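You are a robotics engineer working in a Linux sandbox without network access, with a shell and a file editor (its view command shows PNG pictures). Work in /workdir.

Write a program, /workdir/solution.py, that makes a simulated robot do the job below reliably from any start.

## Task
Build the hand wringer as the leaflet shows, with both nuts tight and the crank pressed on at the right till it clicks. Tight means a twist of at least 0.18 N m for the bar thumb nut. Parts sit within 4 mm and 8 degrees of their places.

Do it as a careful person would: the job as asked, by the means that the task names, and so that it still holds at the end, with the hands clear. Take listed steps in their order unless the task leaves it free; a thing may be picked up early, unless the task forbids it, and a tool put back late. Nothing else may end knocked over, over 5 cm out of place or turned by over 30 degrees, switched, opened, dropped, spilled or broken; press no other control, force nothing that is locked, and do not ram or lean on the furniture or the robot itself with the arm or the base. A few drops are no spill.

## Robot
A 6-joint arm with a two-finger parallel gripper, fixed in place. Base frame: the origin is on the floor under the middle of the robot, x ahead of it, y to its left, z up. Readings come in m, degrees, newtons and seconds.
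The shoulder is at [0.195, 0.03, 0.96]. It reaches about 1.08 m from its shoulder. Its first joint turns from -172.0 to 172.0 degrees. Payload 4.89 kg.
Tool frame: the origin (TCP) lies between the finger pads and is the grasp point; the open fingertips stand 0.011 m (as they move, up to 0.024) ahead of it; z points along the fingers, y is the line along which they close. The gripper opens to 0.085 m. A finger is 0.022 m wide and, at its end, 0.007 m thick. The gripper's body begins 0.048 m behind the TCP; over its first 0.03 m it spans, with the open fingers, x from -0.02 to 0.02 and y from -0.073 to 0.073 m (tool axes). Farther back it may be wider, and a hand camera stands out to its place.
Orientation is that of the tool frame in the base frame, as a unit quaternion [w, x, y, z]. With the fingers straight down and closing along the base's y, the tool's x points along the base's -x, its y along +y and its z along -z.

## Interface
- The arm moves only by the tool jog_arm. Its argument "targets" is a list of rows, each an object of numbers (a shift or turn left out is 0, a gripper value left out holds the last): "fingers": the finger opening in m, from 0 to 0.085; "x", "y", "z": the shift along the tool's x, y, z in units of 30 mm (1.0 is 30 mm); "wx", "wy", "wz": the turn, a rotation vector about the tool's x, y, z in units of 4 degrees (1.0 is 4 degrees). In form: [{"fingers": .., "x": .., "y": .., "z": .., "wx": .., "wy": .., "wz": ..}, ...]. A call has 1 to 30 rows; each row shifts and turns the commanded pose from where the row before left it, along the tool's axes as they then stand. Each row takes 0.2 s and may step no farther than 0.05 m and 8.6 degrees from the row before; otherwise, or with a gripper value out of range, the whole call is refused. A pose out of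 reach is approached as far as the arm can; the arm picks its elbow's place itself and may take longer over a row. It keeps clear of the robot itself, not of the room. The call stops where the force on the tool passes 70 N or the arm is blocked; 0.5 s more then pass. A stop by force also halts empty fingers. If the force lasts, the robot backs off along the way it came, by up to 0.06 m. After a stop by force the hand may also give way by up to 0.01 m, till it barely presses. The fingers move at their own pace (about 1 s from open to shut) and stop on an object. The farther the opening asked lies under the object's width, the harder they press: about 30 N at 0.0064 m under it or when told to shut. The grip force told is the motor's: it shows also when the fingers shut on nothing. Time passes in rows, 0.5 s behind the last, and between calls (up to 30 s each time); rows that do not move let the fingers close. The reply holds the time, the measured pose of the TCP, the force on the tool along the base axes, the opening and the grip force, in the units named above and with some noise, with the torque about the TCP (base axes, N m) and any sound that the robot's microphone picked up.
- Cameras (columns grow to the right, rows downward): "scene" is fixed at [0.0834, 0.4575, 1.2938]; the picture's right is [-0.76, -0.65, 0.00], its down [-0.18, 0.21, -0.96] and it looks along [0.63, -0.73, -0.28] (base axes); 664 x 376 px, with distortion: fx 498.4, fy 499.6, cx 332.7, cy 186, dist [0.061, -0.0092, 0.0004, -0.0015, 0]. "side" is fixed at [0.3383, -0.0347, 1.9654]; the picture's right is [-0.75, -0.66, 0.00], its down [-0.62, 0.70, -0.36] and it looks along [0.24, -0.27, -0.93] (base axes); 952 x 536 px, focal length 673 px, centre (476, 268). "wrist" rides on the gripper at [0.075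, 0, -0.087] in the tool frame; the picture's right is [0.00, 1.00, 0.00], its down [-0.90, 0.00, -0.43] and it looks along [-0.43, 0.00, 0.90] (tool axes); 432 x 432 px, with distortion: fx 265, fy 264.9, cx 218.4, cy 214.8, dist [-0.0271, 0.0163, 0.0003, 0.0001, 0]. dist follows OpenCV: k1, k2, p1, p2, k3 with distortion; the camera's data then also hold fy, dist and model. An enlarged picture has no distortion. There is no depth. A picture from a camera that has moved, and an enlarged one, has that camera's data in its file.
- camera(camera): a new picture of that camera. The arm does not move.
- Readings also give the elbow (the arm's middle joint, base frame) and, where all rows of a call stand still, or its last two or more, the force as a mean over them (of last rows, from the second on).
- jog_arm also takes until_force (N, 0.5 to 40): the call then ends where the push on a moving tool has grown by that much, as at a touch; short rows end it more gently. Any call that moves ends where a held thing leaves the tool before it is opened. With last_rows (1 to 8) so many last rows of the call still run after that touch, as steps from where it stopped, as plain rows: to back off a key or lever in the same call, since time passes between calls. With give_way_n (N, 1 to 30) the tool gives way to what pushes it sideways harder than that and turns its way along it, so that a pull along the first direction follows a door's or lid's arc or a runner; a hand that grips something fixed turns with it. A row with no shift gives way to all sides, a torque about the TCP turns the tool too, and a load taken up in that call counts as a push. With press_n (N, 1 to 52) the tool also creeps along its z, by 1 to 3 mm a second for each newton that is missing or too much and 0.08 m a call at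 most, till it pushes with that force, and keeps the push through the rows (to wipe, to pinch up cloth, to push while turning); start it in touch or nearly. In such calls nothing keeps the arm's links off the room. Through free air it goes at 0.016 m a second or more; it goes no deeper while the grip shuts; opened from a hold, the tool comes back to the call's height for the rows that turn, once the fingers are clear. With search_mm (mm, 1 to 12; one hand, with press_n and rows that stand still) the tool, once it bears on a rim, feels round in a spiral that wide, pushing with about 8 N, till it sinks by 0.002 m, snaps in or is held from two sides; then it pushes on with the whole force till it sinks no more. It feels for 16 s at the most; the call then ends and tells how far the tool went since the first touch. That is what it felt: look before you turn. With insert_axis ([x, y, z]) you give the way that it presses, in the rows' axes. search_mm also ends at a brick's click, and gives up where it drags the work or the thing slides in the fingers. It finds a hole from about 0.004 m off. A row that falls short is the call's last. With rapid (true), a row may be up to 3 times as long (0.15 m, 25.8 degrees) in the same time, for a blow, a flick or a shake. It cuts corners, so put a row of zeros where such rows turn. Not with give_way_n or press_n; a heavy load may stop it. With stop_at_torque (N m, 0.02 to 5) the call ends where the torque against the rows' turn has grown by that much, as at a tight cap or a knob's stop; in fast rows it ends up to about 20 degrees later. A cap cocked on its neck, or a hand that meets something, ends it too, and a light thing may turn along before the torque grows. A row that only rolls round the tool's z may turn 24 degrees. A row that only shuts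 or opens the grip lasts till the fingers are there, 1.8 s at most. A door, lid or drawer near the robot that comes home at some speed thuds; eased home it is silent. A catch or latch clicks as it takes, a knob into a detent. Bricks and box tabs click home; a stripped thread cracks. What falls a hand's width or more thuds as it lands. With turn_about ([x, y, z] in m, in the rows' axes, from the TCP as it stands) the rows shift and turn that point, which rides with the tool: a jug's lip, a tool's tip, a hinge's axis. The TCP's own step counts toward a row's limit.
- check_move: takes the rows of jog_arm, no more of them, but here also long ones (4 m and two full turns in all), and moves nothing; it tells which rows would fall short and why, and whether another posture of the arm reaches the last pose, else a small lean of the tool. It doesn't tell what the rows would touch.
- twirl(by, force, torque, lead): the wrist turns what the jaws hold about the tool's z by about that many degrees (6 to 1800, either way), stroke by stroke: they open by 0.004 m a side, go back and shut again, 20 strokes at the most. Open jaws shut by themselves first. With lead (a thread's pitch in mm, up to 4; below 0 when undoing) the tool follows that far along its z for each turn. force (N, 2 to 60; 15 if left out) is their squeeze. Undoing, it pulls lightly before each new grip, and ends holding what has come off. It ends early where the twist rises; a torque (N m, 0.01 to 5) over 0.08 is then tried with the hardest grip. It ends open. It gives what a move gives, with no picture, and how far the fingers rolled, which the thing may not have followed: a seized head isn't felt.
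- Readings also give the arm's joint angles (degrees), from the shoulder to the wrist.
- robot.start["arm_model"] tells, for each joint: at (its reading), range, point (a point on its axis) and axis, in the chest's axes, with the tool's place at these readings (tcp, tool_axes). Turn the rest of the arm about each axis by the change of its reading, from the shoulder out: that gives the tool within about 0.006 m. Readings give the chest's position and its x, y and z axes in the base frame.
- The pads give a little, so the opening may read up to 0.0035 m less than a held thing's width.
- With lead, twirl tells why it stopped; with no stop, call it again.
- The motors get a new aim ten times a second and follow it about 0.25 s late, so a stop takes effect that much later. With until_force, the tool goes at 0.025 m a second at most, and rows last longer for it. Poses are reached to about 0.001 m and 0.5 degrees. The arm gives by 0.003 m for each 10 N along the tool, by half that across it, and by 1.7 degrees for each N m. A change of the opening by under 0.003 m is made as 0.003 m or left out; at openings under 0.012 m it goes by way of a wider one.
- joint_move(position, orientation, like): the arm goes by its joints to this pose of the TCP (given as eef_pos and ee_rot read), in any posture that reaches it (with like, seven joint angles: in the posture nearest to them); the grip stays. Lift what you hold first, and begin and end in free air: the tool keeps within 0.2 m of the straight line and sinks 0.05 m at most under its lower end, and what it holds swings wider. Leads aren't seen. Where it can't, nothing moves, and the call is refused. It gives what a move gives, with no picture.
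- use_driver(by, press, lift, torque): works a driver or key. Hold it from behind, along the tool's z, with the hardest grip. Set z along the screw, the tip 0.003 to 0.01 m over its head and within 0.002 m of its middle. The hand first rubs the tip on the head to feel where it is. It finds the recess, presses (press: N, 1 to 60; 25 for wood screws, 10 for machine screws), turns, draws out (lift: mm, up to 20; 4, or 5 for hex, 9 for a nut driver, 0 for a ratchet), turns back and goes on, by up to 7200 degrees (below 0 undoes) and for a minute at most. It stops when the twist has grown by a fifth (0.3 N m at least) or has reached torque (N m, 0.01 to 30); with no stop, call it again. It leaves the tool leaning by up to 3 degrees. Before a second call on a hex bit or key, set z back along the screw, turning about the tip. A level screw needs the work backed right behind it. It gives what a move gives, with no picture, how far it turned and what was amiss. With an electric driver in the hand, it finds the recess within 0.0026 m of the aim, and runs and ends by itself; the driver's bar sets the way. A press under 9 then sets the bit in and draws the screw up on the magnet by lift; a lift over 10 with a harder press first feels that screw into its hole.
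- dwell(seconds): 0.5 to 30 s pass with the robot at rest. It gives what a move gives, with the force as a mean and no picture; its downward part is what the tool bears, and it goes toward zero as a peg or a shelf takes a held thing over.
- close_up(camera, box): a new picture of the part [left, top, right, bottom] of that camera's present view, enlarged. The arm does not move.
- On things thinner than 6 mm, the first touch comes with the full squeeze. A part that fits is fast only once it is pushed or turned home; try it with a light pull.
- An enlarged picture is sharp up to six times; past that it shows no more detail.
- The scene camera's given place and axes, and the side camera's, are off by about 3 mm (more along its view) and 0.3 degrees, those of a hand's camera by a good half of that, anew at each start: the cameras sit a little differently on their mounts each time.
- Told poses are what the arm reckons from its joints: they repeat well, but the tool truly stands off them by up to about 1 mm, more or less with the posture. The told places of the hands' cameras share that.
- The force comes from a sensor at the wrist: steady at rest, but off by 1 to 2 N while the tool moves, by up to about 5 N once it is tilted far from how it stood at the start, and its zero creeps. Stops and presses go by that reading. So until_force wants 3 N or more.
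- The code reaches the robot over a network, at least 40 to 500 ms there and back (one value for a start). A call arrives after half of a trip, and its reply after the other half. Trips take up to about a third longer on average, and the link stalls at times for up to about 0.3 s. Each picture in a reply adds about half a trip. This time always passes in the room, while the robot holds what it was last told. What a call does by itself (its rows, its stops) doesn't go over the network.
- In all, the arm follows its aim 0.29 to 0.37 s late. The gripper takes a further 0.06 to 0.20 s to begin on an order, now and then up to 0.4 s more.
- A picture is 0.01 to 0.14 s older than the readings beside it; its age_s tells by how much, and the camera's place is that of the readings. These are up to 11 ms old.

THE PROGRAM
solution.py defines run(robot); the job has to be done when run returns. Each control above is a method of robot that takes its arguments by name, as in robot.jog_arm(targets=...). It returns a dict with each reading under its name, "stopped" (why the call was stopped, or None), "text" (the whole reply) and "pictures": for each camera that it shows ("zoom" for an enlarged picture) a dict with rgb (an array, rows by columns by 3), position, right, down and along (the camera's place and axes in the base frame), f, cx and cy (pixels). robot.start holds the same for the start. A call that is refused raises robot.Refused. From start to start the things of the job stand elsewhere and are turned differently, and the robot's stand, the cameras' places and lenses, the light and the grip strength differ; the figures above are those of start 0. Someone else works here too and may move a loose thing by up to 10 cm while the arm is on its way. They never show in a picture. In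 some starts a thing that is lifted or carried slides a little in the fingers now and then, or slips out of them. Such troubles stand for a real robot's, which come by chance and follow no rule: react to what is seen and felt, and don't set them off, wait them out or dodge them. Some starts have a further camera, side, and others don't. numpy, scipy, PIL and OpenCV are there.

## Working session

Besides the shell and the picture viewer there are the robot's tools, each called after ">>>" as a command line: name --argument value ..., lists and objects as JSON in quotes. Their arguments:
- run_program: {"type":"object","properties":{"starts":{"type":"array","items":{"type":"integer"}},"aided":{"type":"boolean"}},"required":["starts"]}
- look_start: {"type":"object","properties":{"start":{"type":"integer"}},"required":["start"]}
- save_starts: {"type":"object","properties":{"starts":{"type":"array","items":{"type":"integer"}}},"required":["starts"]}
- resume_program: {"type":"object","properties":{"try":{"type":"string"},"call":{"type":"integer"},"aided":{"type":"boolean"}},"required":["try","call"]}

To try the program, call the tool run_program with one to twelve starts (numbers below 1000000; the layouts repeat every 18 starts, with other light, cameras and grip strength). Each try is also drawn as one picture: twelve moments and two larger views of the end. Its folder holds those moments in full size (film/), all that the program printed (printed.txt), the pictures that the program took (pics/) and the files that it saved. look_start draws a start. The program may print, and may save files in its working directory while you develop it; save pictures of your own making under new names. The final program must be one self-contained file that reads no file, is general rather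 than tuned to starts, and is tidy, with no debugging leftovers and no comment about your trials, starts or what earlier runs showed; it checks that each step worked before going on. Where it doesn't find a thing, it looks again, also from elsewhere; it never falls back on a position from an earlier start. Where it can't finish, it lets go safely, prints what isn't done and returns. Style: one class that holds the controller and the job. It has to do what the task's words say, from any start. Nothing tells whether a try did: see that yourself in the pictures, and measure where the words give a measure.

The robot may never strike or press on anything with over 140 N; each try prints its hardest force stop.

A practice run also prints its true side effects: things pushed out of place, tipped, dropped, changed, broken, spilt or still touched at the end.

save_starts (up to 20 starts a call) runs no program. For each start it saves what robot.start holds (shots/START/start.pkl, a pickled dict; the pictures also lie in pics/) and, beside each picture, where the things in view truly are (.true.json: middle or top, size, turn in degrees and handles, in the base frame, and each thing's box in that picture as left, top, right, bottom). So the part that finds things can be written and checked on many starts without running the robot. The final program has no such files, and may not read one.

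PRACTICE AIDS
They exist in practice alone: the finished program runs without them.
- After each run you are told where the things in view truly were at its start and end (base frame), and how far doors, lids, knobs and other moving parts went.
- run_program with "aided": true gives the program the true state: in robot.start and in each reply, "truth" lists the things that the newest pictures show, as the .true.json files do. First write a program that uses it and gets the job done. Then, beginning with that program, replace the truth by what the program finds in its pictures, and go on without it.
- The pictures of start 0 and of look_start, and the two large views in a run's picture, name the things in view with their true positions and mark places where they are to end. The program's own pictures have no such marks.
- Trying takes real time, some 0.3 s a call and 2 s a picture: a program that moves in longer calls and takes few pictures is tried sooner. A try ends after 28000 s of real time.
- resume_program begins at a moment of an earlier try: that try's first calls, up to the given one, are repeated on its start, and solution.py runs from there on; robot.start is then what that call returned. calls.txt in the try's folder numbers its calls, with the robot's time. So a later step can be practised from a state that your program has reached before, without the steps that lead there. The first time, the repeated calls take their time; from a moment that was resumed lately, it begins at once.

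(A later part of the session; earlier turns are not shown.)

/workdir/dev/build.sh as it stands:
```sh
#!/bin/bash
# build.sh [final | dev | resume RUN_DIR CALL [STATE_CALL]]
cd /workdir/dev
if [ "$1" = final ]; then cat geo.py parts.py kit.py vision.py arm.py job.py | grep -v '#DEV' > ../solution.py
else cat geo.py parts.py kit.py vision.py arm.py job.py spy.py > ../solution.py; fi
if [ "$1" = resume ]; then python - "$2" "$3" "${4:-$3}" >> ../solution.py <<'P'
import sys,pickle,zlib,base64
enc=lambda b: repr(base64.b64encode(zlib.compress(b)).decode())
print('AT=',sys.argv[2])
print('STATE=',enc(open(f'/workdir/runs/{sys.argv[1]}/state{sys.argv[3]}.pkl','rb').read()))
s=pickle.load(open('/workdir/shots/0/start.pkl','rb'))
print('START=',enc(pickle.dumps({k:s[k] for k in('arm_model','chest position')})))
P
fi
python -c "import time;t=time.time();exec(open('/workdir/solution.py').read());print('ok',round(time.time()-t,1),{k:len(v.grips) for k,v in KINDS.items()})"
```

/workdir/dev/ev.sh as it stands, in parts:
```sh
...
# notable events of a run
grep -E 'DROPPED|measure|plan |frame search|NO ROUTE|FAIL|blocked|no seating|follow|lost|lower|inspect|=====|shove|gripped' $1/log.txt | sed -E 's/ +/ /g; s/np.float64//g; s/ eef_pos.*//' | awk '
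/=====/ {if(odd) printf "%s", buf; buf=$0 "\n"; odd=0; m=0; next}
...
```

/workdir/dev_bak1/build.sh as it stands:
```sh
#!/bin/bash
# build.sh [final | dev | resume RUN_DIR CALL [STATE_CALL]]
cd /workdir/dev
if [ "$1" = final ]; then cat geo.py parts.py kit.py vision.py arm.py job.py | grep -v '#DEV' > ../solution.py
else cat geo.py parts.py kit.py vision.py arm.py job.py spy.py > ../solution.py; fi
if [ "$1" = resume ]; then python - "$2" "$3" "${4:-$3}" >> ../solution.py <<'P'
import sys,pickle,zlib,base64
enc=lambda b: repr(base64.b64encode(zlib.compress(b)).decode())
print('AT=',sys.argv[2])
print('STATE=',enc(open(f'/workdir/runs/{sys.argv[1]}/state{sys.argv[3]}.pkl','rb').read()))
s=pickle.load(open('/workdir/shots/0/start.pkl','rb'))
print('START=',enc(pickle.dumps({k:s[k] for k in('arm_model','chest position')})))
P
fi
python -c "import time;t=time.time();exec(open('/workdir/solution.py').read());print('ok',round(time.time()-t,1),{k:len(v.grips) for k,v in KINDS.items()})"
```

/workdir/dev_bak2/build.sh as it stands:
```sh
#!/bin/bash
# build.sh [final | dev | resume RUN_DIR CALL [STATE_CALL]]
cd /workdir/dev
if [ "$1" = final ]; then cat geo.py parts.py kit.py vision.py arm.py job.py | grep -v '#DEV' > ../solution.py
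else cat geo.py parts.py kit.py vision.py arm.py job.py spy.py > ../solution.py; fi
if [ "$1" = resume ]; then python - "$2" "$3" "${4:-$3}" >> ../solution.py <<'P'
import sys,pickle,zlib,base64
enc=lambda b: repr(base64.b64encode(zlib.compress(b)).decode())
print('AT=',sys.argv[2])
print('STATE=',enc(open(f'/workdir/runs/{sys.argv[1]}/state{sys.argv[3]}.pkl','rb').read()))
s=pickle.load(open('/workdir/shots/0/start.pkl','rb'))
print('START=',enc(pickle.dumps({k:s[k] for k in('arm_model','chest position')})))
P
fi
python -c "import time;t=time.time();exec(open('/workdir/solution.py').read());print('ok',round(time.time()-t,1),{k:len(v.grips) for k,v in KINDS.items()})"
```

```bash
cd /workdir/dev; sed -n 421,830p job.py
```

```text
    def push_plan(self, thing):
        """A push that takes a part to where it is easier to grip."""
        plans = []
        for heading in range(0, 360, 30):
            pushes = [apply(turn(Z, heading), length * X) for length in (15, 35, 60, 90, 130)]
            pushes = list(takewhile(lambda push: self.slides(thing, push), pushes))
            tools = list(self.pushers(thing, heading)) if pushes else []
            for push in pushes:
                tools = [tool for tool in tools if all(self.clearance(T, 0, skip=thing) > 1.5
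                                                       for T in blend(tool, pose(push) @ tool, 20))]
                if tools:
                    score = (self.openness(thing, pose(push) @ thing.pose) - np.linalg.norm(push) / 2500
                             - 0.2 * self.pushed.count(heading))
                    plans.append(SimpleNamespace(tool=tools[0], heading=heading, push=push, score=score))
        return max(plans, key=lambda plan: plan.score, default=None)

    def strain(self, T):
        """How awkward a tool pose is for the arm."""
        posture = self.posture(T)
        return (posture.roll / 150) ** 2 + ((posture.spare - 250) / 200) ** 2 if posture else np.inf

    # ------------------------------------------------------------ taking and setting down

    def settle(self, goal, way, pivot=None):
        """Comes to a pose along a way, with a last turn about the rollers' axis: the arm stops a little short of
        its aim, and so does that where it matters least."""
        pivot = pose(goal[:3, 3] if pivot is None else pivot)
        before = pose(4 * way) @ pivot @ turn(self.frame[:3, 1], 1.2) @ inv(pivot) @ goal
        return self.jog(blend(self.aim, before) + [before, goal, goal])

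    def pick(self, thing, plan):
        """Takes a part, after a last look that it still lies there."""
        solid, tool = thing.solid, plan.lie @ plan.grip.pose
        self.fingers(plan.opening)
        if not self.travel(tool @ shift(z=-APPROACH)):
            return False
        size = min(2 * solid.radius + 40, 220)
        view = knowing(self.look(apply(plan.lie, solid.centre), size), self.obstacles(thing))
        fit = refine(solid, plan.lie, [view], (3, 2, 1.2, 0.8), (1.5, 1.5, 1.5, 1, 1, 1), (0, 0))
        log('last look', round(fit.edges, 2), int(fit.count), show(inv(plan.lie) @ fit.pose), 'grip', show(plan.grip.pose), plan.opening)  #DEV
        if fit.edges < KINDS[thing.kind].crisp - 0.05 or differ(solid, plan.lie, fit.pose) > 4:
            return False
        tool = tool @ shift(y=(apply(fit.pose, solid.centre) - apply(plan.lie, solid.centre)) @ tool[:3, 1])
        reached = self.line(tool @ shift(z=-APPROACH + 8)) and self.line(tool, until_force=8)
        if not reached and apart(self.tool, tool)[0] > 2:
            log('blocked', show(inv(tool) @ self.tool), self.force)  #DEV
            self.line(self.aim @ shift(z=-APPROACH))
            return False
        self.fingers(0)
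        log('gripped', round(self.opening, 1), self.force)  #DEV
        if not -5 < self.opening - plan.grip.width < 2:
            self.let_go(plan.opening)
            return False
        self.forget(thing)
        self.held = SimpleNamespace(kind=thing.kind, pose=inv(plan.grip.pose), width=self.opening, edges=2,
                                    origin=plan.lie)
        if not self.line(lifted(self.aim, 8), 2, until_force=18):
            self.let_go(plan.opening)
            return False
        for height in range(30, 200, 20):
            above = self.raised(self.aim, self.aim[2, 3] + height)
            if self.clearance(above, self.opening, self.load) > 8:
                break
        self.line(above)
        return self.holding() and self.see_held()

    def holding(self):
        """Whether the part is still between the fingers."""
        if self.held and self.opening < self.held.width - 4:
            log('lost', brief(self.reading))  #DEV
            self.held, self.stale = None, True
        return self.held is not None

    def held_views(self):
        """Pictures of the held part and what lies under it."""
        solid, T = self.load[0], self.tool @ self.held.pose
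        if solid.radius < 50:
            return [self.look(apply(T, solid.centre) - 10 * Z, 2 * solid.radius + 55)]
        ends = apply(T, [(0, y, solid.centre[2]) for y in (-80, 80)])
        return [self.look(max(ends, key=lambda end: end @ self.tool[:3, 0]), 90), self.look()]

    def see_held(self, views=None):
        """Measures how the part sits in the fingers, where it may have slid over the pads or turned on them."""
        views = views or self.held_views()
        solid, tool = self.load[0], views[0].tool
        views = [knowing(view, self.obstacles()) for view in views]
        closing = np.abs(self.held.pose[1, :3])
        slack = np.r_[3 - 2.6 * closing, 0.6 + 4 * closing] + KINDS[self.held.kind].wobble
        fits = [refine(solid, tool @ self.held.pose, views, (3, 2, 1.2, 0.7, 0.5), slack, (0, 0))]
        if fits[0].edges < self.held.edges - 0.05:
            slides = grid(13.5, 1.5)[:, (0, 2, 1)] @ tool[:3, :3].T
            match = colour_matcher(solid, views, apply(tool @ self.held.pose, solid.centre), slides)
            rough = [match((tool @ turn(Y, angle * min(1, 40 / solid.radius)) @ self.held.pose)[:3, :3])
                     for angle in range(-35, 36, 7)]
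            fits += [refine(solid, fit.pose, views, (4, 3, 2, 1.2, 0.7, 0.5), 1.5 * slack, (0, 0))
                     for fit in best_distinct(solid, rough, 4, 1.5)]
        fit = max(fits, key=lambda f: f.edges * min(1, 1.3 * f.count / (fits[0].count + 1)) + 0.06 * (f is fits[0]))
        log('held', [round(float(f.edges), 2) for f in fits], int(fit.count), show(inv(tool @ self.held.pose) @ fit.pose), round(self.opening, 1))  #DEV
        keep_views('held ' + self.held.kind, views, [(solid, fit.pose)]) if self.held.edges > 1 or len(fits) > 1 else 0  #DEV
        if fit.edges < KINDS[self.held.kind].crisp - 0.05:
            return False
        self.held.pose, self.held.edges = inv(tool) @ fit.pose, fit.edges
        return True

    def let_go(self, opening):
        """Opens the fingers and draws the hand back."""
        self.holding()
        self.held = None
        self.fingers(opening)
        self.line(self.aim @ shift(z=-APPROACH))

    def put_down(self, target):
        """Sets the held part down at a pose, by touch."""
        name, tool = self.held.kind, target @ inv(self.held.pose)
        if not (self.travel(lifted(tool, 25)) and self.holding()):
            return False
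        self.line(lifted(tool, 6), until_force=8)
        self.line(lifted(self.aim, -14), 1, until_force=3)
        log('put down', show(inv(tool) @ self.tool), self.force)  #DEV
        self.note_loose(name, self.tool @ self.held.pose)
        self.let_go(self.held.width + 7)
        return True

    def push(self, thing):
        """Pushes a hemmed-in part into the open with the shut fingers."""
        plan = self.push_plan(thing)
        log('shove', plan and (plan.push.round(), round(plan.score, 2), show(inv(self.frame) @ plan.tool)))  #DEV
        if not plan:
            return
        self.pushed.append(plan.heading)
        self.fingers(0)
        if not self.travel(plan.tool @ shift(z=-APPROACH)):
            return
        if self.line(plan.tool, until_force=6):
            self.line(pose(plan.push + 3 * unit(plan.push)) @ plan.tool, 4, until_force=8)
            log('shoved', brief(self.reading))  #DEV
            thing.pose = pose((self.aim - plan.tool)[:3, 3]) @ thing.pose
            self.line(pose(-4 * unit(plan.push)) @ self.aim)
        self.line(self.aim @ shift(z=-APPROACH))

    def set_aside(self):
        """Lays the held part on a free spot, or else back where it came from."""
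        if not self.holding():
            return
        origin, grip = self.held.origin, inv(self.held.pose)
        up = max(KINDS[self.held.kind].sides, key=lambda side: side @ origin[2, :3])
        targets = sorted(self.free_poses(self.load[0], up, None), key=lambda t: self.strain(t[0] @ grip) + t[1])
        targets = [T for T, _ in targets if self.clearance(T @ grip, self.opening + 7, ground=False) > 2.5
                   and self.height(hand_shape(round(self.opening)), T @ grip) > 0]
        for target in targets[:6] + [origin]:
            if self.holding():
                self.put_down(target)

    # ------------------------------------------------------------ fitting the parts

    def line_up(self, step, hover):
        """Brings the held part to a pose before its seat, by pictures that show both it and the frame."""
        way, own = self.frame[:3, :3] @ step.way, inv(self.frame) @ hover
        goal, lags = hover @ inv(self.held.pose), []
        if not self.travel(pose(way * 20) @ goal):
            return False
        for look in range(6):
            if not (self.settle(goal, way, hover[:3, 3]) and self.holding()):
                return False
            views = self.held_views()
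            if not self.see_held(views):
                return False
            tool = views[0].tool
            views = [knowing(view, self.obstacles()[1:] + [(self.load[0], tool @ self.held.pose)]) for view in views]
            frame = refine(FRAME, self.frame, views, (2.5, 1.5, 1, 0.6), (1, 1, 0.6, 0.05, 0.05, 0.1), (0, 0))
            wanted = frame.pose @ own
            part = self.aligned(step.kind, tool @ self.held.pose, wanted)
            error = between(inv(self.frame) @ part @ inv(own), inv(self.frame) @ wanted @ inv(own))
            across = np.linalg.norm(np.cross(wanted[:3, 3] - part[:3, 3], way))
            askew = np.linalg.norm(error[3:] * (0.5, 0.2, 1)) * self.load[0].radius
            log('line up', round(frame.edges, 2), int(frame.count), show(inv(self.frame) @ frame.pose), 'error', show(inv(part) @ wanted), 'lag', show(inv(goal) @ tool))  #DEV
            keep_views(step.name, views, [(FRAME, frame.pose), (self.load[0], tool @ self.held.pose)])  #DEV
            if max(across, askew) < step.play * (1 + 0.1 * look + 0.08 * look ** 2):
                return True
            lags.append(between(goal, tool))
            goal = wanted @ inv(part) @ tool @ small(-np.mean(2 * lags + [np.zeros(6)], axis=0))
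        return False

    @staticmethod
    def aligned(name, T, like):
        """The pose of a round part, spun about its axis to come nearest to another pose."""
        axle = KINDS[name].axle
        return T if axle is None else T @ turn(axle, np.degrees(between(T, like)[3:] @ axle))

    def short_of(self, goal, step):
        """How far the tool stands out from a goal along a step's way."""
        return (self.tool[:3, 3] - goal[:3, 3]) @ self.frame[:3, :3] @ step.way

    def insert(self, step):
        """Takes the held part to its seat, fits it and lets go; the part stays in the hand where that fails."""
        seating = self.seating(step, inv(self.held.pose), self.held.width, -0.7)
        if not seating: log('no seating')  #DEV
        if not seating:
            return False
        out = pose(self.frame[:3, :3] @ step.way * step.stand_off)
        middle = pose(self.load[0].centre)
        tilts = [middle @ turn(X, side * step.tilt) @ inv(middle) for side in SIDES]
        tilt = min(tilts, key=lambda tilt: (seating.seat @ tilt @ inv(self.held.pose))[2, 2])
        if not self.line_up(step, out @ seating.seat @ tilt):
            return False
        goal = inv(out) @ self.aim
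        if step.kind == 'thumb nut':
            return self.screw_on(step, goal)
        if step.kind == 'crank':
            return self.press_on(step, goal)
        level = self.level_between_posts(step, goal, inv(tilt)) if step.tilt else goal
        lowered = level is not None and self.lower(step, level, seating.drop)
        if lowered:
            self.holding()
            opening, self.held = self.opening + 8, None
            self.fingers(opening)
        self.line(lifted(self.aim, step.stand_off + 15 - self.short_of(goal, step)))
        return lowered

    def level_between_posts(self, step, tilted, righting):
        """Passes the tilted pan between the posts and levels it there, giving way to them; gives the new goal."""
        if not self.line(lifted(tilted, step.entry), 20, until_force=6):
            return None
        level = tilted @ self.held.pose @ righting @ inv(self.held.pose)
        free, across = self.force, self.frame[:3, 1]
        stages = blend(lifted(tilted, step.entry), lifted(level, step.entry), angle=4.1)
        aside = 0.0
        for stage in stages[1:]:
            self.line(pose(aside * across) @ stage)
            push = (self.force - free) @ across
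            aside += np.sign(push) * (0.15 * abs(push) + 0.35) * (abs(push) > 0.8)
        log('level', round(push, 1), round(aside, 1))  #DEV
        return pose(aside * across) @ level

    def lower(self, step, goal, drop):
        """Lowers the held part by touch, and tries again close by where it catches."""
        above = step.entry + 6
        for nudge in NUDGES:
            aim = pose(self.frame[:3, :2] @ nudge) @ goal
            for height, pace, force in ((step.entry + 6, 20, 8), (step.entry - 5, 1.5, 4), (drop + 4, 20, 8),
                                        (drop or -5, 1.2, 4)):
                if height <= min(above, self.short_of(goal, step) + 3):
                    if not self.line(lifted(aim, height), pace, until_force=force):
                        break
            short = self.short_of(goal, step)
            log('lower', step.name, nudge, 'drop', drop, 'short', round(short - drop, 1), self.force, self.reading['moment'], bool(self.reading['stopped']))  #DEV
            if not self.holding() or short - drop < 3.8:
                return True
            if short > step.entry + 5:
                break
            above = short + 6
            self.line(lifted(self.aim, 6))
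            self.line(lifted(aim, above))
        return False

    def nut_rise(self, step):
        """How far above its seat a nut stands on its stud, as seen between the open fingers; None if it is gone."""
        solid, seat = SHAPES[step.kind], self.frame @ step.seat
        views = [knowing(self.look(seat[:3, 3], 75), self.obstacles())]
        fits = [refine(solid, lifted(seat, rise), views, (2, 1.2, 0.8), (0.6, 0.6, 2, 1, 1, 0.1), (0, 0))
                for rise in (0, 3, 6, 9, 12)]
        fit = max(fits, key=lambda f: f.edges)
        log('nut', round(fit.edges, 2), show(inv(seat) @ fit.pose))  #DEV
        return fit.pose[2, 3] - seat[2, 3] if fit.edges > KINDS[step.kind].crisp - 0.05 else None

    def twirl(self, by):
        """Turns the nut between the jaws; tells whether it came tight."""
        self.reading = self.robot.twirl(by=by, force=15, torque=NUT_TORQUE, lead=float(np.sign(by)))
        self.aim = self.tool
        log('twirl', brief(self.reading))  #DEV
        return 'torque' in (self.reading['stopped'] or '')

    def screw_on(self, step, goal):
        """Sets the held nut on its stud and spins it down till it is tight."""
        self.line(lifted(goal, step.entry + 6), until_force=6)
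        self.line(lifted(goal, 3), 1, until_force=4)
        log('nut touch', round(self.short_of(goal, step), 1), self.force)  #DEV
        if not self.holding():
            return False
        self.held = None
        tight, unseen = self.twirl(700), 0
        for _ in range(8):
            rise = self.nut_rise(step)
            unseen = unseen + 1 if rise is None else 0
            if unseen > 1 or tight and (rise or 0) < 3.5:
                break
            if tight:
                self.twirl(-300)
                self.fingers(38)
            roll = between(goal, self.aim)[5]
            self.line(lifted(goal, 6) @ turn(Z, np.degrees(roll)), until_force=8)
            tight = self.twirl(1000)
        self.line(lifted(self.aim, 40))
        return tight

    def press_on(self, step, goal):
        """Feels the held crank onto the shaft and pushes till it clicks, but no harder than the frame stands."""
        way = self.frame[:3, :3] @ step.way
        self.snapped = False
        for nudge in NUDGES:
            aim = pose(self.frame[:3, (0, 2)] @ nudge) @ goal
            self.line(pose(way * (step.entry + 5)) @ aim)
            self.line(pose(way * -3) @ aim, 1.5, until_force=5)
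            log('crank touch', round(self.short_of(goal, step), 1), brief(self.reading))  #DEV
            on_shaft = self.short_of(goal, step) < step.entry - 5
            if on_shaft or not self.holding():
                break
            self.line(pose(way * 6) @ self.aim)
        for _ in range(16 * on_shaft):
            if self.snapped or not self.holding() or self.short_of(goal, step) < -5 or self.force @ way > 48:
                break
            self.line(pose(way * -1.5) @ self.aim)
            log('crank push', round(self.short_of(goal, step), 1), brief(self.reading))  #DEV
        if not self.snapped and self.line(pose(way * step.stand_off) @ goal, 3, until_force=8):
            return False
        self.line(pose(way * (self.short_of(self.aim, step) - 0.5)) @ self.aim)
        self.let_go(38)
        return True

    def off_seat(self, step):
        """How far pictures from several sides show the part of a step off its seat."""
        solid, seat = SHAPES[step.kind], self.frame @ step.seat
        views = self.views_of(solid, seat, 3)
        fit = refine(solid, seat, views, (2, 1.2, 0.8), (1, 1, 1, 1, 1, 1))
        log('inspect', step.name, len(views), round(fit.edges, 2), int(fit.count), show(inv(seat) @ fit.pose), round(differ(solid, seat, fit.pose), 1))  #DEV
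        keep_views('seen ' + step.name, views, [(solid, fit.pose)]) if fit.edges < KINDS[step.kind].crisp + 0.1 else 0  #DEV
        if fit.edges < KINDS[step.kind].crisp or self.end_for_end(step.kind, fit.pose, views):
            return np.inf
        return differ(solid, seat, fit.pose)

    def seated(self, step):
        """Whether the part of a step sits right; if not, it is entered in the map as the next to be taken."""
        off = self.off_seat(step)
        if off > min(2, step.tolerance) and self.follow_frame():
            off = self.off_seat(step)
        if off > step.tolerance:
            self.note_loose(step.kind, self.frame @ step.seat).trouble = -3
        return off <= step.tolerance

    # ------------------------------------------------------------ the job

    def attempt(self, step):
        """Takes a part one grip nearer to its seat; tells whether it then sits there."""
        thing = self.locate(step.kind)
        if self.fastened and differ(thing.solid, thing.pose, self.frame @ step.seat) < step.tolerance:
            self.forget(thing)
            return True
        plan = self.grip_plan(step, thing)
        log('plan', plan and plan.target is not None, self.reading['time_s'])  #DEV
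        if not plan:
            thing.trouble += 1
            self.push(thing)
        elif not self.pick(thing, plan):
            thing.trouble += 1
        elif plan.target is not None:
            self.put_down(plan.target)
        elif self.insert(step) or self.holding() and self.insert(step):
            self.fastened = True
            return self.seated(step)
        elif self.holding():
            self.set_aside()
            if not self.held:
                self.follow_frame()
        return False

    def do(self, step):
        """Fits the part of a step, and starts over where it is lost, is held badly or doesn't sit right."""
        self.unreached, self.pushed, self.fastened = [], [], step.kind not in ('thumb nut', 'crank')
        for _ in range(14):
            if self.attempt(step):
                return self.built.append(step)
            self.set_aside()
            if self.held:
                break
        raise Unfinished(f'the {step.name} could not be fitted')

    def withdraw(self):
        """Lays down what is still held, and takes the hand clear of the work."""
        self.set_aside()
        if self.held:
            self.line(lifted(self.aim, self.site[2, 3] - self.aim[2, 3]), 10, until_force=4)
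            self.let_go(self.held.width + 10)
        if self.site is not None:
            self.unreached = []
            self.travel(self.site @ shift(-120, -120, 300) @ DOWN, OPEN)

    def build(self):
        try:
            self.find_frame()
            for step in STEPS[len(self.built):]:
                checkpoint(self, step)  #DEV
                self.do(step)
        except (Unfinished, self.robot.Refused) as reason:
            print(f'Stopped: {reason}. Not done:', ', '.join(step.name for step in STEPS[len(self.built):]))
        self.withdraw()


def run(robot):
    robot = Spy(robot)  #DEV
    wringer = Wringer(robot)
    restore(wringer)  #DEV
    wringer.build()
    print('built', len(wringer.built))  #DEV
```

```bash
cd /workdir/dev; export OMP_NUM_THREADS=1; ./build.sh; tail -5 ../solution.py; grep -n "^STATE\|^AT=\|del STEPS\|^DROP" ../solution.py
```

```text
ok 2.0 {'pressure roller': 260, 'drive roller': 260, 'top bar': 756, 'drip pan': 616, 'crank': 5536, 'pressure block': 3772, 'bearing block': 3764, 'thumb nut': 3960}
                w.jog(fine[:n][::-2][::-1]); log('DROPPED',w.held.kind,f'{n}/{len(fine)}',show(inv(w.frame)@w.tool@w.held.pose))
                w.fingers(w.opening+6); w.fingers(0)
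                return False
        return travel(goal,opening)
    w.travel=t
1913:DROP=0
```

>>> run_program --starts '[51,52,53,57,58,65]'

```text
start 51: the program ran to its end; ended at 1518 s after 595 calls; force stops 0; side effects: none; picture: runs/023_start51/film.png
truly, at the start (base frame, m): drip pan middle [0.498, -0.212, 0.901], turned -90.0 degrees; bearing block middle [0.448, -0.095, 0.905], turned 78.0 degrees; pressure block middle [0.619, -0.099, 0.909], turned -131.0 degrees; bearing block middle [0.55, -0.09, 0.905], turned 6.0 degrees; pressure block middle [0.727, -0.077, 0.909], turned -4.0 degrees; drive roller middle [0.59, 0.07, 0.915], turned -90.0 degrees; pressure roller middle [0.59, -0.01, 0.915], turned -90.0 degrees; top bar middle [0.515, -0.662, 0.905], turned 172.0 degrees; bar thumb nut middle [0.661, -0.533, 0.899], turned 151.0 degrees; bar thumb nut middle [0.683, -0.592, 0.899], turned -112.0 degrees; wringer crank middle [0.451, -0.448, 0.903], turned -14.0 degrees
truly, at the end (base frame, m): drip pan middle [0.651, -0.25, 0.916], turned -90.0 degrees; bearing block middle [0.65, -0.34, 0.955], turned 90.0 degrees; pressure block middle [0.65, -0.16, 1.028], turned -90.0 degrees; bearing block middle [0.65, -0.16, 0.955], turned 90.0 degrees; pressure block middle [0.65, -0.34, 1.028], turned 90.0 degrees; drive roller middle [0.65, -0.262, 0.962], turned 180.0 degrees; pressure roller middle [0.65, -0.25, 0.999], turned 180.0 degrees; top bar middle [0.651, -0.25, 1.06], turned 90.0 degrees; bar thumb nut middle [0.627, -0.16, 1.065], turned 27.0 degrees; bar thumb nut middle [0.673, -0.34, 1.065], turned 130.0 degrees; wringer crank middle [0.65, -0.385, 0.939], turned 173.0 degrees; wringer frame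 middle [0.65, -0.25, 0.98], turned -90.0 degrees; hand wringer work board middle [0.59, -0.28, 0.896], turned -90.0 degrees
truly, parts that move: token counter switch turns from 0 (shut) to 40 (open) degrees: -0 at the start, -0 to -0 on the way, -0 at the end; counter zero key slides from 0 (shut) to 3 (open) mm: -0 at the start, -0 to -0 on the way, -0 at the end; token counter weighing pan slides from -2 (shut) to 24 (open) mm: 0 at the start, 0 to 0 on the way, 0 at the end; clothes peg jaw turns from 0 (shut) to 16 (open) degrees: -0 at the start, -0 to -0 on the way, -0 at the end; clothes peg jaw turns from 0 (shut) to 16 (open) degrees: -0 at the start, -0 to -0 on the way, -0 at the end; clothes peg jaw turns from 0 (shut) to 16 (open) degrees: -0 at the start, -0 to -0 on the way, -0 at the end; ticket printer switch turns from 0 (shut) to 40 (open) degrees: 40 at the start, 40 to 40 on the way, 40 at the end
built 11

start 52: the program ran to its end; ended at 1197 s after 496 calls; force stops 0; side effects: none; picture: runs/023_start52/film.png
truly, at the start (base frame, m): drip pan middle [0.352, -0.429, 0.901], turned -96.0 degrees; bearing block middle [0.376, -0.176, 0.905], turned 44.0 degrees; pressure block middle [0.53, -0.19, 0.909], turned -95.0 degrees; bearing block middle [0.45, -0.229, 0.905], turned -151.0 degrees; pressure block middle [0.58, -0.206, 0.909], turned -38.0 degrees; drive roller middle [0.49, -0.03, 0.915], turned -90.0 degrees; pressure roller middle [0.49, -0.11, 0.915], turned -90.0 degrees; top bar middle [0.599, -0.724, 0.905], turned 89.0 degrees; bar thumb nut middle [0.488, -0.645, 0.899], turned 149.0 degrees; bar thumb nut middle [0.666, -0.652, 0.887], turned 12.0 degrees; wringer crank middle [0.478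, -0.556, 0.903], turned 120.0 degrees; wringer frame middle [0.55, -0.35, 0.98], turned -90.0 degrees; hand wringer work board middle [0.49, -0.38, 0.896], turned -90.0 degrees
truly, at the end (base frame, m): drip pan middle [0.55, -0.349, 0.916], turned -90.0 degrees; bearing block middle [0.55, -0.44, 0.955], turned 90.0 degrees; pressure block middle [0.55, -0.26, 1.028], turned -90.0 degrees; bearing block middle [0.55, -0.26, 0.955], turned -90.0 degrees; pressure block middle [0.55, -0.44, 1.028], turned 90.0 degrees; drive roller middle [0.55, -0.362, 0.962], turned -180.0 degrees; pressure roller middle [0.549, -0.351, 0.999], turned -180.0 degrees; top bar middle [0.549, -0.351, 1.06], turned 90.0 degrees; bar thumb nut middle [0.527, -0.26, 1.065], turned 25.0 degrees; bar thumb nut middle [0.573, -0.44, 1.065], turned -157.0 degrees; wringer crank middle [0.55, -0.485, 0.939], turned -179.0 degrees; wringer frame middle [0.55, -0.35, 0.98], turned -90.0 degrees; hand wringer work board middle [0.49, -0.38, 0.896], turned -90.0 degrees
truly, parts that move: clothes peg jaw turns from 0 (shut) to 16 (open) degrees: -0 at the start, -0 to -0 on the way, -0 at the end; counter zero key slides from 0 (shut) to 3 (open) mm: -0 at the start, -0 to -0 on the way, -0 at the end; token counter switch turns from 0 (shut) to 40 (open) degrees: -0 at the start, -0 to -0 on the way, -0 at the end; token counter weighing pan slides from -2 (shut) to 24 (open) mm: 0 at the start, 0 to 0 on the way, 0 at the end; ticket printer switch turns from 0 (shut) to 40 (open) degrees: 40 at the start, 40 to 40 on the way, 40 at the end; print key slides from 0 (shut) to 3 (open) mm: -0 at the start, -0 to -0 on the way, -0 at the end
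built 11

start 53: the program ran to its end; ended at 1421 s after 560 calls; force stops 0; side effects: none; picture: runs/023_start53/film.png
truly, at the start (base frame, m): drip pan middle [0.377, -0.27, 0.901], turned 87.0 degrees; bearing block middle [0.341, -0.149, 0.905], turned 52.0 degrees; pressure block middle [0.498, -0.149, 0.909], turned 116.0 degrees; bearing block middle [0.45, -0.14, 0.905], turned 6.0 degrees; pressure block middle [0.642, -0.418, 0.909], turned 79.0 degrees; drive roller middle [0.49, 0.02, 0.915], turned -90.0 degrees; pressure roller middle [0.49, -0.06, 0.915], turned -90.0 degrees; top bar middle [0.444, -0.715, 0.905], turned 139.0 degrees; bar thumb nut middle [0.52, -0.59, 0.899], turned -90.0 degrees; bar thumb nut middle [0.665, -0.592, 0.887], turned 80.0 degrees; wringer crank middle [0.473, -0.532, 0.903], turned -80.0 degrees; wringer frame middle [0.55, -0.3, 0.98], turned -90.0 degrees; hand wringer work board middle [0.49, -0.33, 0.896], turned -90.0 degrees
truly, at the end (base frame, m): drip pan middle [0.55, -0.299, 0.916], turned -90.0 degrees; bearing block middle [0.55, -0.39, 0.955], turned 90.0 degrees; pressure block middle [0.55, -0.21, 1.029], turned 90.0 degrees; bearing block middle [0.55, -0.21, 0.955], turned 90.0 degrees; pressure block middle [0.55, -0.39, 1.028], turned -90.0 degrees; drive roller middle [0.551, -0.312, 0.962], turned 180.0 degrees; pressure roller middle [0.549, -0.299, 0.999], turned 180.0 degrees; top bar middle [0.55, -0.3, 1.06], turned 90.0 degrees; bar thumb nut middle [0.527, -0.21, 1.065], turned 141.0 degrees; bar thumb nut middle [0.573, -0.39, 1.065], turned 76.0 degrees; wringer crank middle [0.551, -0.435, 0.939], turned 169.0 degrees; wringer frame middle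 [0.55, -0.3, 0.98], turned -90.0 degrees; hand wringer work board middle [0.49, -0.33, 0.896], turned -90.0 degrees
truly, parts that move: counter zero key slides from 0 (shut) to 3 (open) mm: -0 at the start, -0 to -0 on the way, -0 at the end; token counter switch turns from 0 (shut) to 40 (open) degrees: -0 at the start, -0 to -0 on the way, -0 at the end; moisture meter switch turns from 0 (shut) to 40 (open) degrees: -0 at the start, -0 to -0 on the way, -0 at the end; token counter weighing pan slides from -2 (shut) to 24 (open) mm: 0 at the start, 0 to 0 on the way, 0 at the end
built 11

start 57: the program ran to its end; ended at 1465 s after 688 calls; force stops 0; side effects: none; picture: runs/023_start57/film.png
truly, at the start (base frame, m): drip pan middle [0.452, -0.313, 0.901], turned 102.0 degrees; bearing block middle [0.41, -0.177, 0.905], turned -73.0 degrees; pressure block middle [0.58, -0.09, 0.909], turned -95.0 degrees; bearing block middle [0.488, -0.11, 0.905], turned -80.0 degrees; pressure block middle [0.65, -0.09, 0.909], turned -5.0 degrees; drive roller middle [0.54, 0.07, 0.915], turned -90.0 degrees; pressure roller middle [0.54, -0.01, 0.915], turned -90.0 degrees; top bar middle [0.493, -0.686, 0.904], turned -26.0 degrees; bar thumb nut middle [0.472, -0.542, 0.899], turned -89.0 degrees; bar thumb nut middle [0.63, -0.567, 0.899], turned 88.0 degrees; wringer crank middle [0.438, -0.46, 0.903], turned 53.0 degrees; wringer frame middle [0.6, -0.25, 0.98], turned -90.0 degrees; hand wringer work board middle [0.54, -0.28, 0.896], turned -90.0 degrees
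truly, at the end (base frame, m): drip pan middle [0.6, -0.25, 0.916], turned -90.0 degrees; bearing block middle [0.6, -0.16, 0.955], turned -90.0 degrees; pressure block middle [0.6, -0.341, 1.029], turned -90.0 degrees; bearing block middle [0.6, -0.341, 0.955], turned -90.0 degrees; pressure block middle [0.6, -0.161, 1.028], turned 90.0 degrees; drive roller middle [0.6, -0.262, 0.962], turned 180.0 degrees; pressure roller middle [0.6, -0.25, 0.999], turned -180.0 degrees; top bar middle [0.6, -0.25, 1.06], turned -90.0 degrees; bar thumb nut middle [0.577, -0.16, 1.065], turned -15.0 degrees; bar thumb nut middle [0.623, -0.34, 1.065], turned 124.0 degrees; wringer crank middle [0.6, -0.385, 0.939], turned -179.0 degrees; wringer frame middle [0.6, -0.25, 0.98], turned -90.0 degrees; hand wringer work board middle [0.54, -0.28, 0.896], turned -90.0 degrees
truly, parts that move: counter zero key slides from 0 (shut) to 3 (open) mm: -0 at the start, -0 to -0 on the way, -0 at the end; token counter switch turns from 0 (shut) to 40 (open) degrees: -0 at the start, -0 to -0 on the way, -0 at the end; clothes peg jaw turns from 0 (shut) to 16 (open) degrees: -0 at the start, -0 to -0 on the way, -0 at the end; ticket printer switch turns from 0 (shut) to 40 (open) degrees: 40 at the start, 40 to 40 on the way, 40 at the end; token counter weighing pan slides from -2 (shut) to 24 (open) mm: 0 at the start, 0 to 0 on the way, 0 at the end
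built 11

start 58: the program ran to its end; ended at 1324 s after 622 calls; force stops 0; side effects: none; picture: runs/023_start58/film.png
truly, at the start (base frame, m): drip pan middle [0.393, -0.45, 0.901], turned -135.0 degrees; bearing block middle [0.384, -0.319, 0.905], turned -142.0 degrees; pressure block middle [0.53, -0.24, 0.909], turned -95.0 degrees; bearing block middle [0.45, -0.24, 0.905], turned 6.0 degrees; pressure block middle [0.6, -0.24, 0.909], turned -5.0 degrees; drive roller middle [0.49, -0.08, 0.915], turned -90.0 degrees; pressure roller middle [0.49, -0.16, 0.915], turned -90.0 degrees; top bar middle [0.49, -0.775, 0.905], turned 0.0 degrees; bar thumb nut middle [0.51, -0.716, 0.899], turned -105.0 degrees; bar thumb nut middle [0.677, -0.663, 0.887], turned -14.0 degrees; wringer crank middle [0.361, -0.624, 0.903], turned 47.0 degrees
truly, at the end (base frame, m): drip pan middle [0.55, -0.4, 0.916], turned -90.0 degrees; bearing block middle [0.55, -0.309, 0.955], turned -90.0 degrees; pressure block middle [0.55, -0.31, 1.029], turned -90.0 degrees; bearing block middle [0.55, -0.489, 0.955], turned 90.0 degrees; pressure block middle [0.55, -0.49, 1.029], turned 90.0 degrees; drive roller middle [0.55, -0.412, 0.962], turned 180.0 degrees; pressure roller middle [0.549, -0.4, 0.999], turned -180.0 degrees; top bar middle [0.55, -0.399, 1.06], turned -90.0 degrees; bar thumb nut middle [0.527, -0.31, 1.065], turned 117.0 degrees; bar thumb nut middle [0.573, -0.49, 1.065], turned 53.0 degrees; wringer crank middle [0.55, -0.535, 0.939], turned -179.0 degrees; wringer frame middle [0.55, -0.4, 0.98], turned -90.0 degrees; hand wringer work board middle [0.49, -0.43, 0.896], turned -90.0 degrees
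truly, parts that move: token counter switch turns from 0 (shut) to 40 (open) degrees: -0 at the start, -0 to -0 on the way, -0 at the end; counter zero key slides from 0 (shut) to 3 (open) mm: -0 at the start, -0 to -0 on the way, -0 at the end; token counter weighing pan slides from -2 (shut) to 24 (open) mm: 0 at the start, 0 to 0 on the way, 0 at the end; moisture meter switch turns from 0 (shut) to 40 (open) degrees: -0 at the start, -0 to -0 on the way, -0 at the end; clothes peg jaw turns from 0 (shut) to 16 (open) degrees: -0 at the start, -0 to -0 on the way, -0 at the end; sealer time dial turns from 0 (shut) to 180 (open) degrees: 0 at the start, 0 to 0 on the way, 0 at the end
built 11

start 65: the program ran to its end; ended at 385 s after 222 calls; force stops 0; side effects: none; picture: runs/023_start65/film.png
truly, at the start (base frame, m): drip pan middle [0.495, -0.25, 0.901], turned -87.0 degrees; bearing block middle [0.451, -0.14, 0.905], turned 85.0 degrees; pressure block middle [0.63, -0.09, 0.909], turned -95.0 degrees; bearing block middle [0.559, -0.074, 0.905], turned 46.0 degrees; pressure block middle [0.7, -0.09, 0.909], turned -5.0 degrees; drive roller middle [0.59, 0.07, 0.915], turned -90.0 degrees; pressure roller middle [0.59, -0.01, 0.915], turned -90.0 degrees; top bar middle [0.544, -0.695, 0.903], turned -142.0 degrees; bar thumb nut middle [0.599, -0.54, 0.899], turned 135.0 degrees; bar thumb nut middle [0.659, -0.511, 0.899], turned 87.0 degrees; wringer crank middle [0.476, -0.482, 0.903], turned 47.0 degrees; wringer frame middle [0.65, -0.25, 0.98], turned -90.0 degrees; hand wringer work board middle [0.59, -0.28, 0.896], turned -90.0 degrees
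truly, at the end (base frame, m): drip pan middle [0.651, -0.25, 0.916], turned 90.0 degrees; bearing block middle [0.65, -0.159, 0.955], turned 90.0 degrees; pressure block middle [0.63, -0.09, 0.909], turned -95.0 degrees; bearing block middle [0.651, -0.34, 0.955], turned 90.0 degrees; pressure block middle [0.7, -0.09, 0.909], turned -5.0 degrees; drive roller middle [0.59, 0.07, 0.915], turned -90.0 degrees; pressure roller middle [0.59, -0.01, 0.915], turned -90.0 degrees; top bar middle [0.544, -0.695, 0.903], turned -142.0 degrees; bar thumb nut middle [0.599, -0.54, 0.899], turned 135.0 degrees; bar thumb nut middle [0.659, -0.511, 0.899], turned 87.0 degrees; wringer crank middle [0.476, -0.482, 0.903], turned 47.0 degrees; wringer frame middle [0.65, -0.25, 0.98], turned -90.0 degrees; hand wringer work board middle [0.59, -0.28, 0.896], turned -90.0 degrees
truly, parts that move: counter zero key slides from 0 (shut) to 3 (open) mm: -0 at the start, -0 to -0 on the way, -0 at the end; token counter switch turns from 0 (shut) to 40 (open) degrees: -0 at the start, -0 to -0 on the way, -0 at the end
Stopped: no drive roller was found. Not done: drive roller, pressure roller, left pressure block, right pressure block, top bar, left thumb nut, right thumb nut, crank
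built 3
```

```bash
cd /workdir; grep -n "survey\|=====\|measure\|shaft\|frame search" runs/023_start65/log.txt | sed -E 's/np.float64//g' | cut -c1-170; ls runs/023_start65 | head -50
```

```text
3:[14] ===== drip pan 20.7
4:[26]   survey pressure roller 0.76 (-59.2 241.1 19.0 / -0.0 -0.1 90.1)
5:[26]   survey drive roller 0.23 (-59.8 323.1 19.0 / -0.0 -0.1 90.1)
6:[26]   survey top bar 0.73 (-101.0 -444.9 4.8 / -0.0 -0.1 127.6)
7:[26]   survey drip pan 0.48 (-155.7 0.9 13.0 / 0.0 -0.0 0.1)
8:[26]   survey crank 0.47 (-173.6 -233.1 12.0 / 31.3 -86.0 31.3)
9:[26]   survey pressure block 0.6 (50.5 160.3 16.9 / -0.0 -0.1 80.1)
10:[26]   survey pressure block 0.52 (-19.9 160.2 16.9 / 0.0 -0.0 0.1)
11:[26]   survey bearing block 0.81 (-199.0 110.7 13.4 / 0.0 -0.0 0.1)
12:[26]   survey bearing block 0.77 (-90.4 176.0 13.4 / -0.0 -0.0 140.1)
13:[26]   survey thumb nut 0.77 (9.0 -261.0 10.8 / -180.0 -0.1 -0.1)
14:[26]   survey thumb nut 0.77 (-51.0 -290.1 10.8 / -180.0 -0.1 -0.1)
15:[32] measure drip pan 3 0.47 0.68 (-155.0 -0.5 -1.6 / 0.4 0.1 3.1) -2.3
25:[63] ===== left bearing block 111.6
26:[69] measure bearing block 3 0.8 0.92 (-199.2 109.8 -0.0 / -0.1 -0.2 -4.6) -0.1
41:[99] ===== right bearing block 171.5
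42:[105] measure bearing block 3 0.88 0.93 (-91.3 176.0 0.5 / -0.1 -0.1 135.8) 0.5
53:[131] ===== drive roller 227.1
54:[143]   survey pressure roller 0.77 (-58.5 240.6 19.0 / -0.0 -0.1 90.1)
55:[143]   survey drive roller 0.59 (-61.5 320.0 23.0 / -0.0 -0.1 90.1)
56:[143]   survey top bar 0.72 (-101.8 -446.3 4.8 / -0.0 -0.1 127.6)
57:[143]   survey crank 0.47 (-173.5 -233.5 12.0 / 31.3 -86.0 31.3)
58:[143]   survey pressure block 0.58 (50.5 160.6 16.9 / -0.0 -0.1 80.1)
59:[143]   survey pressure block 0.49 (-20.6 159.7 16.9 / 0.0 -0.0 0.1)
60:[143]   survey thumb nut 0.8 (-49.9 -290.6 10.8 / -180.0 -0.1 -0.1)
61:[143]   survey thumb nut 0.78 (9.7 -261.8 10.8 / -180.0 -0.1 -0.1)
62:[149] shaft [-0.07, -0.97]
63:[149] measure drive roller 3 0.09 0.8 (-72.6 319.8 22.8 / 0.7 -1.2 90.0) 3.3
64:[161] frame search drive roller 6 [(0.08, '(-1.1 197.7 18.2 / 0.1 -0.0 -104.9)')]
65:[167] shaft [-0.0, -0.7]
66:[167] measure drive roller 3 0.07 0.15 (9.9 211.8 2.0 / -13.3 4.7 -99.4) -18.9
67:[179]   survey pressure roller 0.76 (-62.2 240.1 23.0 / -0.0 -0.1 90.1)
68:[179]   survey top bar 0.6 (-101.3 -441.8 12.8 / -0.0 -0.1 127.6)
69:[179]   survey crank 0.33 (-175.1 -233.3 9.0 / 31.3 -86.0 31.3)
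70:[179]   survey pressure block 0.61 (49.7 159.9 16.9 / -0.0 -0.1 80.1)
71:[179]   survey pressure block 0.42 (-20.7 160.1 16.9 / 0.0 -0.0 0.1)
72:[179]   survey thumb nut 0.81 (-52.0 -289.4 10.8 / 0.0 -0.0 0.1)
73:[179]   survey thumb nut 0.77 (10.0 -261.1 10.8 / -180.0 -0.1 -0.1)
74:[191] frame search drive roller 6 [(0.1, '(-1.1 191.9 14.2 / -0.0 -0.1 90.1)')]
75:[197] shaft [-0.0, -0.7]
76:[197] measure drive roller 3 0.14 0.18 (6.9 211.1 -5.0 / -16.6 -8.6 -97.1) -17.1
77:[209]   survey pressure roller 0.76 (-60.5 240.4 23.0 / -0.0 -0.1 90.1)
78:[209]   survey top bar 0.66 (-101.5 -446.1 4.8 / -0.0 -0.1 127.6)
79:[209]   survey crank 0.38 (-174.0 -233.2 9.0 / 31.3 -86.0 31.3)
80:[209]   survey pressure block 0.59 (50.3 160.7 16.9 / -0.0 -0.1 80.1)
81:[209]   survey pressure block 0.48 (-20.2 160.8 16.9 / 0.0 -0.0 0.1)
82:[209]   survey thumb nut 0.74 (-50.7 -290.6 10.8 / -180.0 -0.1 -0.1)
83:[209]   survey thumb nut 0.72 (10.0 -262.2 10.8 / -180.0 -0.1 -0.1)
84:[221]   survey pressure roller 0.61 (-60.7 238.9 23.0 / -0.0 -0.1 90.1)
85:[221]   survey top bar 0.77 (-103.3 -444.2 4.8 / -0.0 -0.1 127.6)
86:[221]   survey pressure block 0.48 (50.1 160.7 16.9 / -0.0 -0.1 80.1)
87:[221]   survey pressure block 0.4 (-19.4 160.6 16.9 / 0.0 -0.0 0.1)
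88:[221]   survey thumb nut 0.79 (-51.4 -289.9 10.8 / 0.0 -0.0 0.1)
89:[221]   survey thumb nut 0.7 (9.8 -261.0 10.8 / -180.0 -0.1 -0.1)
calls.txt
film
film.png
log.txt
pics
printed.txt
solution.py
state131.pkl
state14.pkl
state63.pkl
state99.pkl
v032_1_measure_drip_pan.pkl
v032_2_measure_drip_pan.pkl
v032_3_measure_drip_pan.pkl
v042_4_held_drip_pan.pkl
v042_5_held_drip_pan.pkl
v046_6_held_drip_pan.pkl
v046_7_held_drip_pan.pkl
v046_8_drip_pan.pkl
v046_9_drip_pan.pkl
v078_10_held_bearing_block.pkl
v081_11_left_bearing_block.pkl
v083_12_left_bearing_block.pkl
v085_13_left_bearing_block.pkl
v087_14_left_bearing_block.pkl
v114_15_held_bearing_block.pkl
v117_16_right_bearing_block.pkl
v119_17_right_bearing_block.pkl
v149_18_measure_drive_roller.pkl
v149_19_measure_drive_roller.pkl
v149_20_measure_drive_roller.pkl
v161_21_search_drive_roller.pkl
v161_22_search_drive_roller.pkl
v161_23_search_drive_roller.pkl
v161_24_search_drive_roller.pkl
v161_25_search_drive_roller.pkl
v161_26_search_drive_roller.pkl
v167_27_measure_drive_roller.pkl
v167_28_measure_drive_roller.pkl
v167_29_measure_drive_roller.pkl
v191_30_search_drive_roller.pkl
v191_31_search_drive_roller.pkl
v191_32_search_drive_roller.pkl
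v191_33_search_drive_roller.pkl
v191_34_search_drive_roller.pkl
v191_35_search_drive_roller.pkl
v197_36_measure_drive_roller.pkl
v197_37_measure_drive_roller.pkl
v197_38_measure_drive_roller.pkl
```

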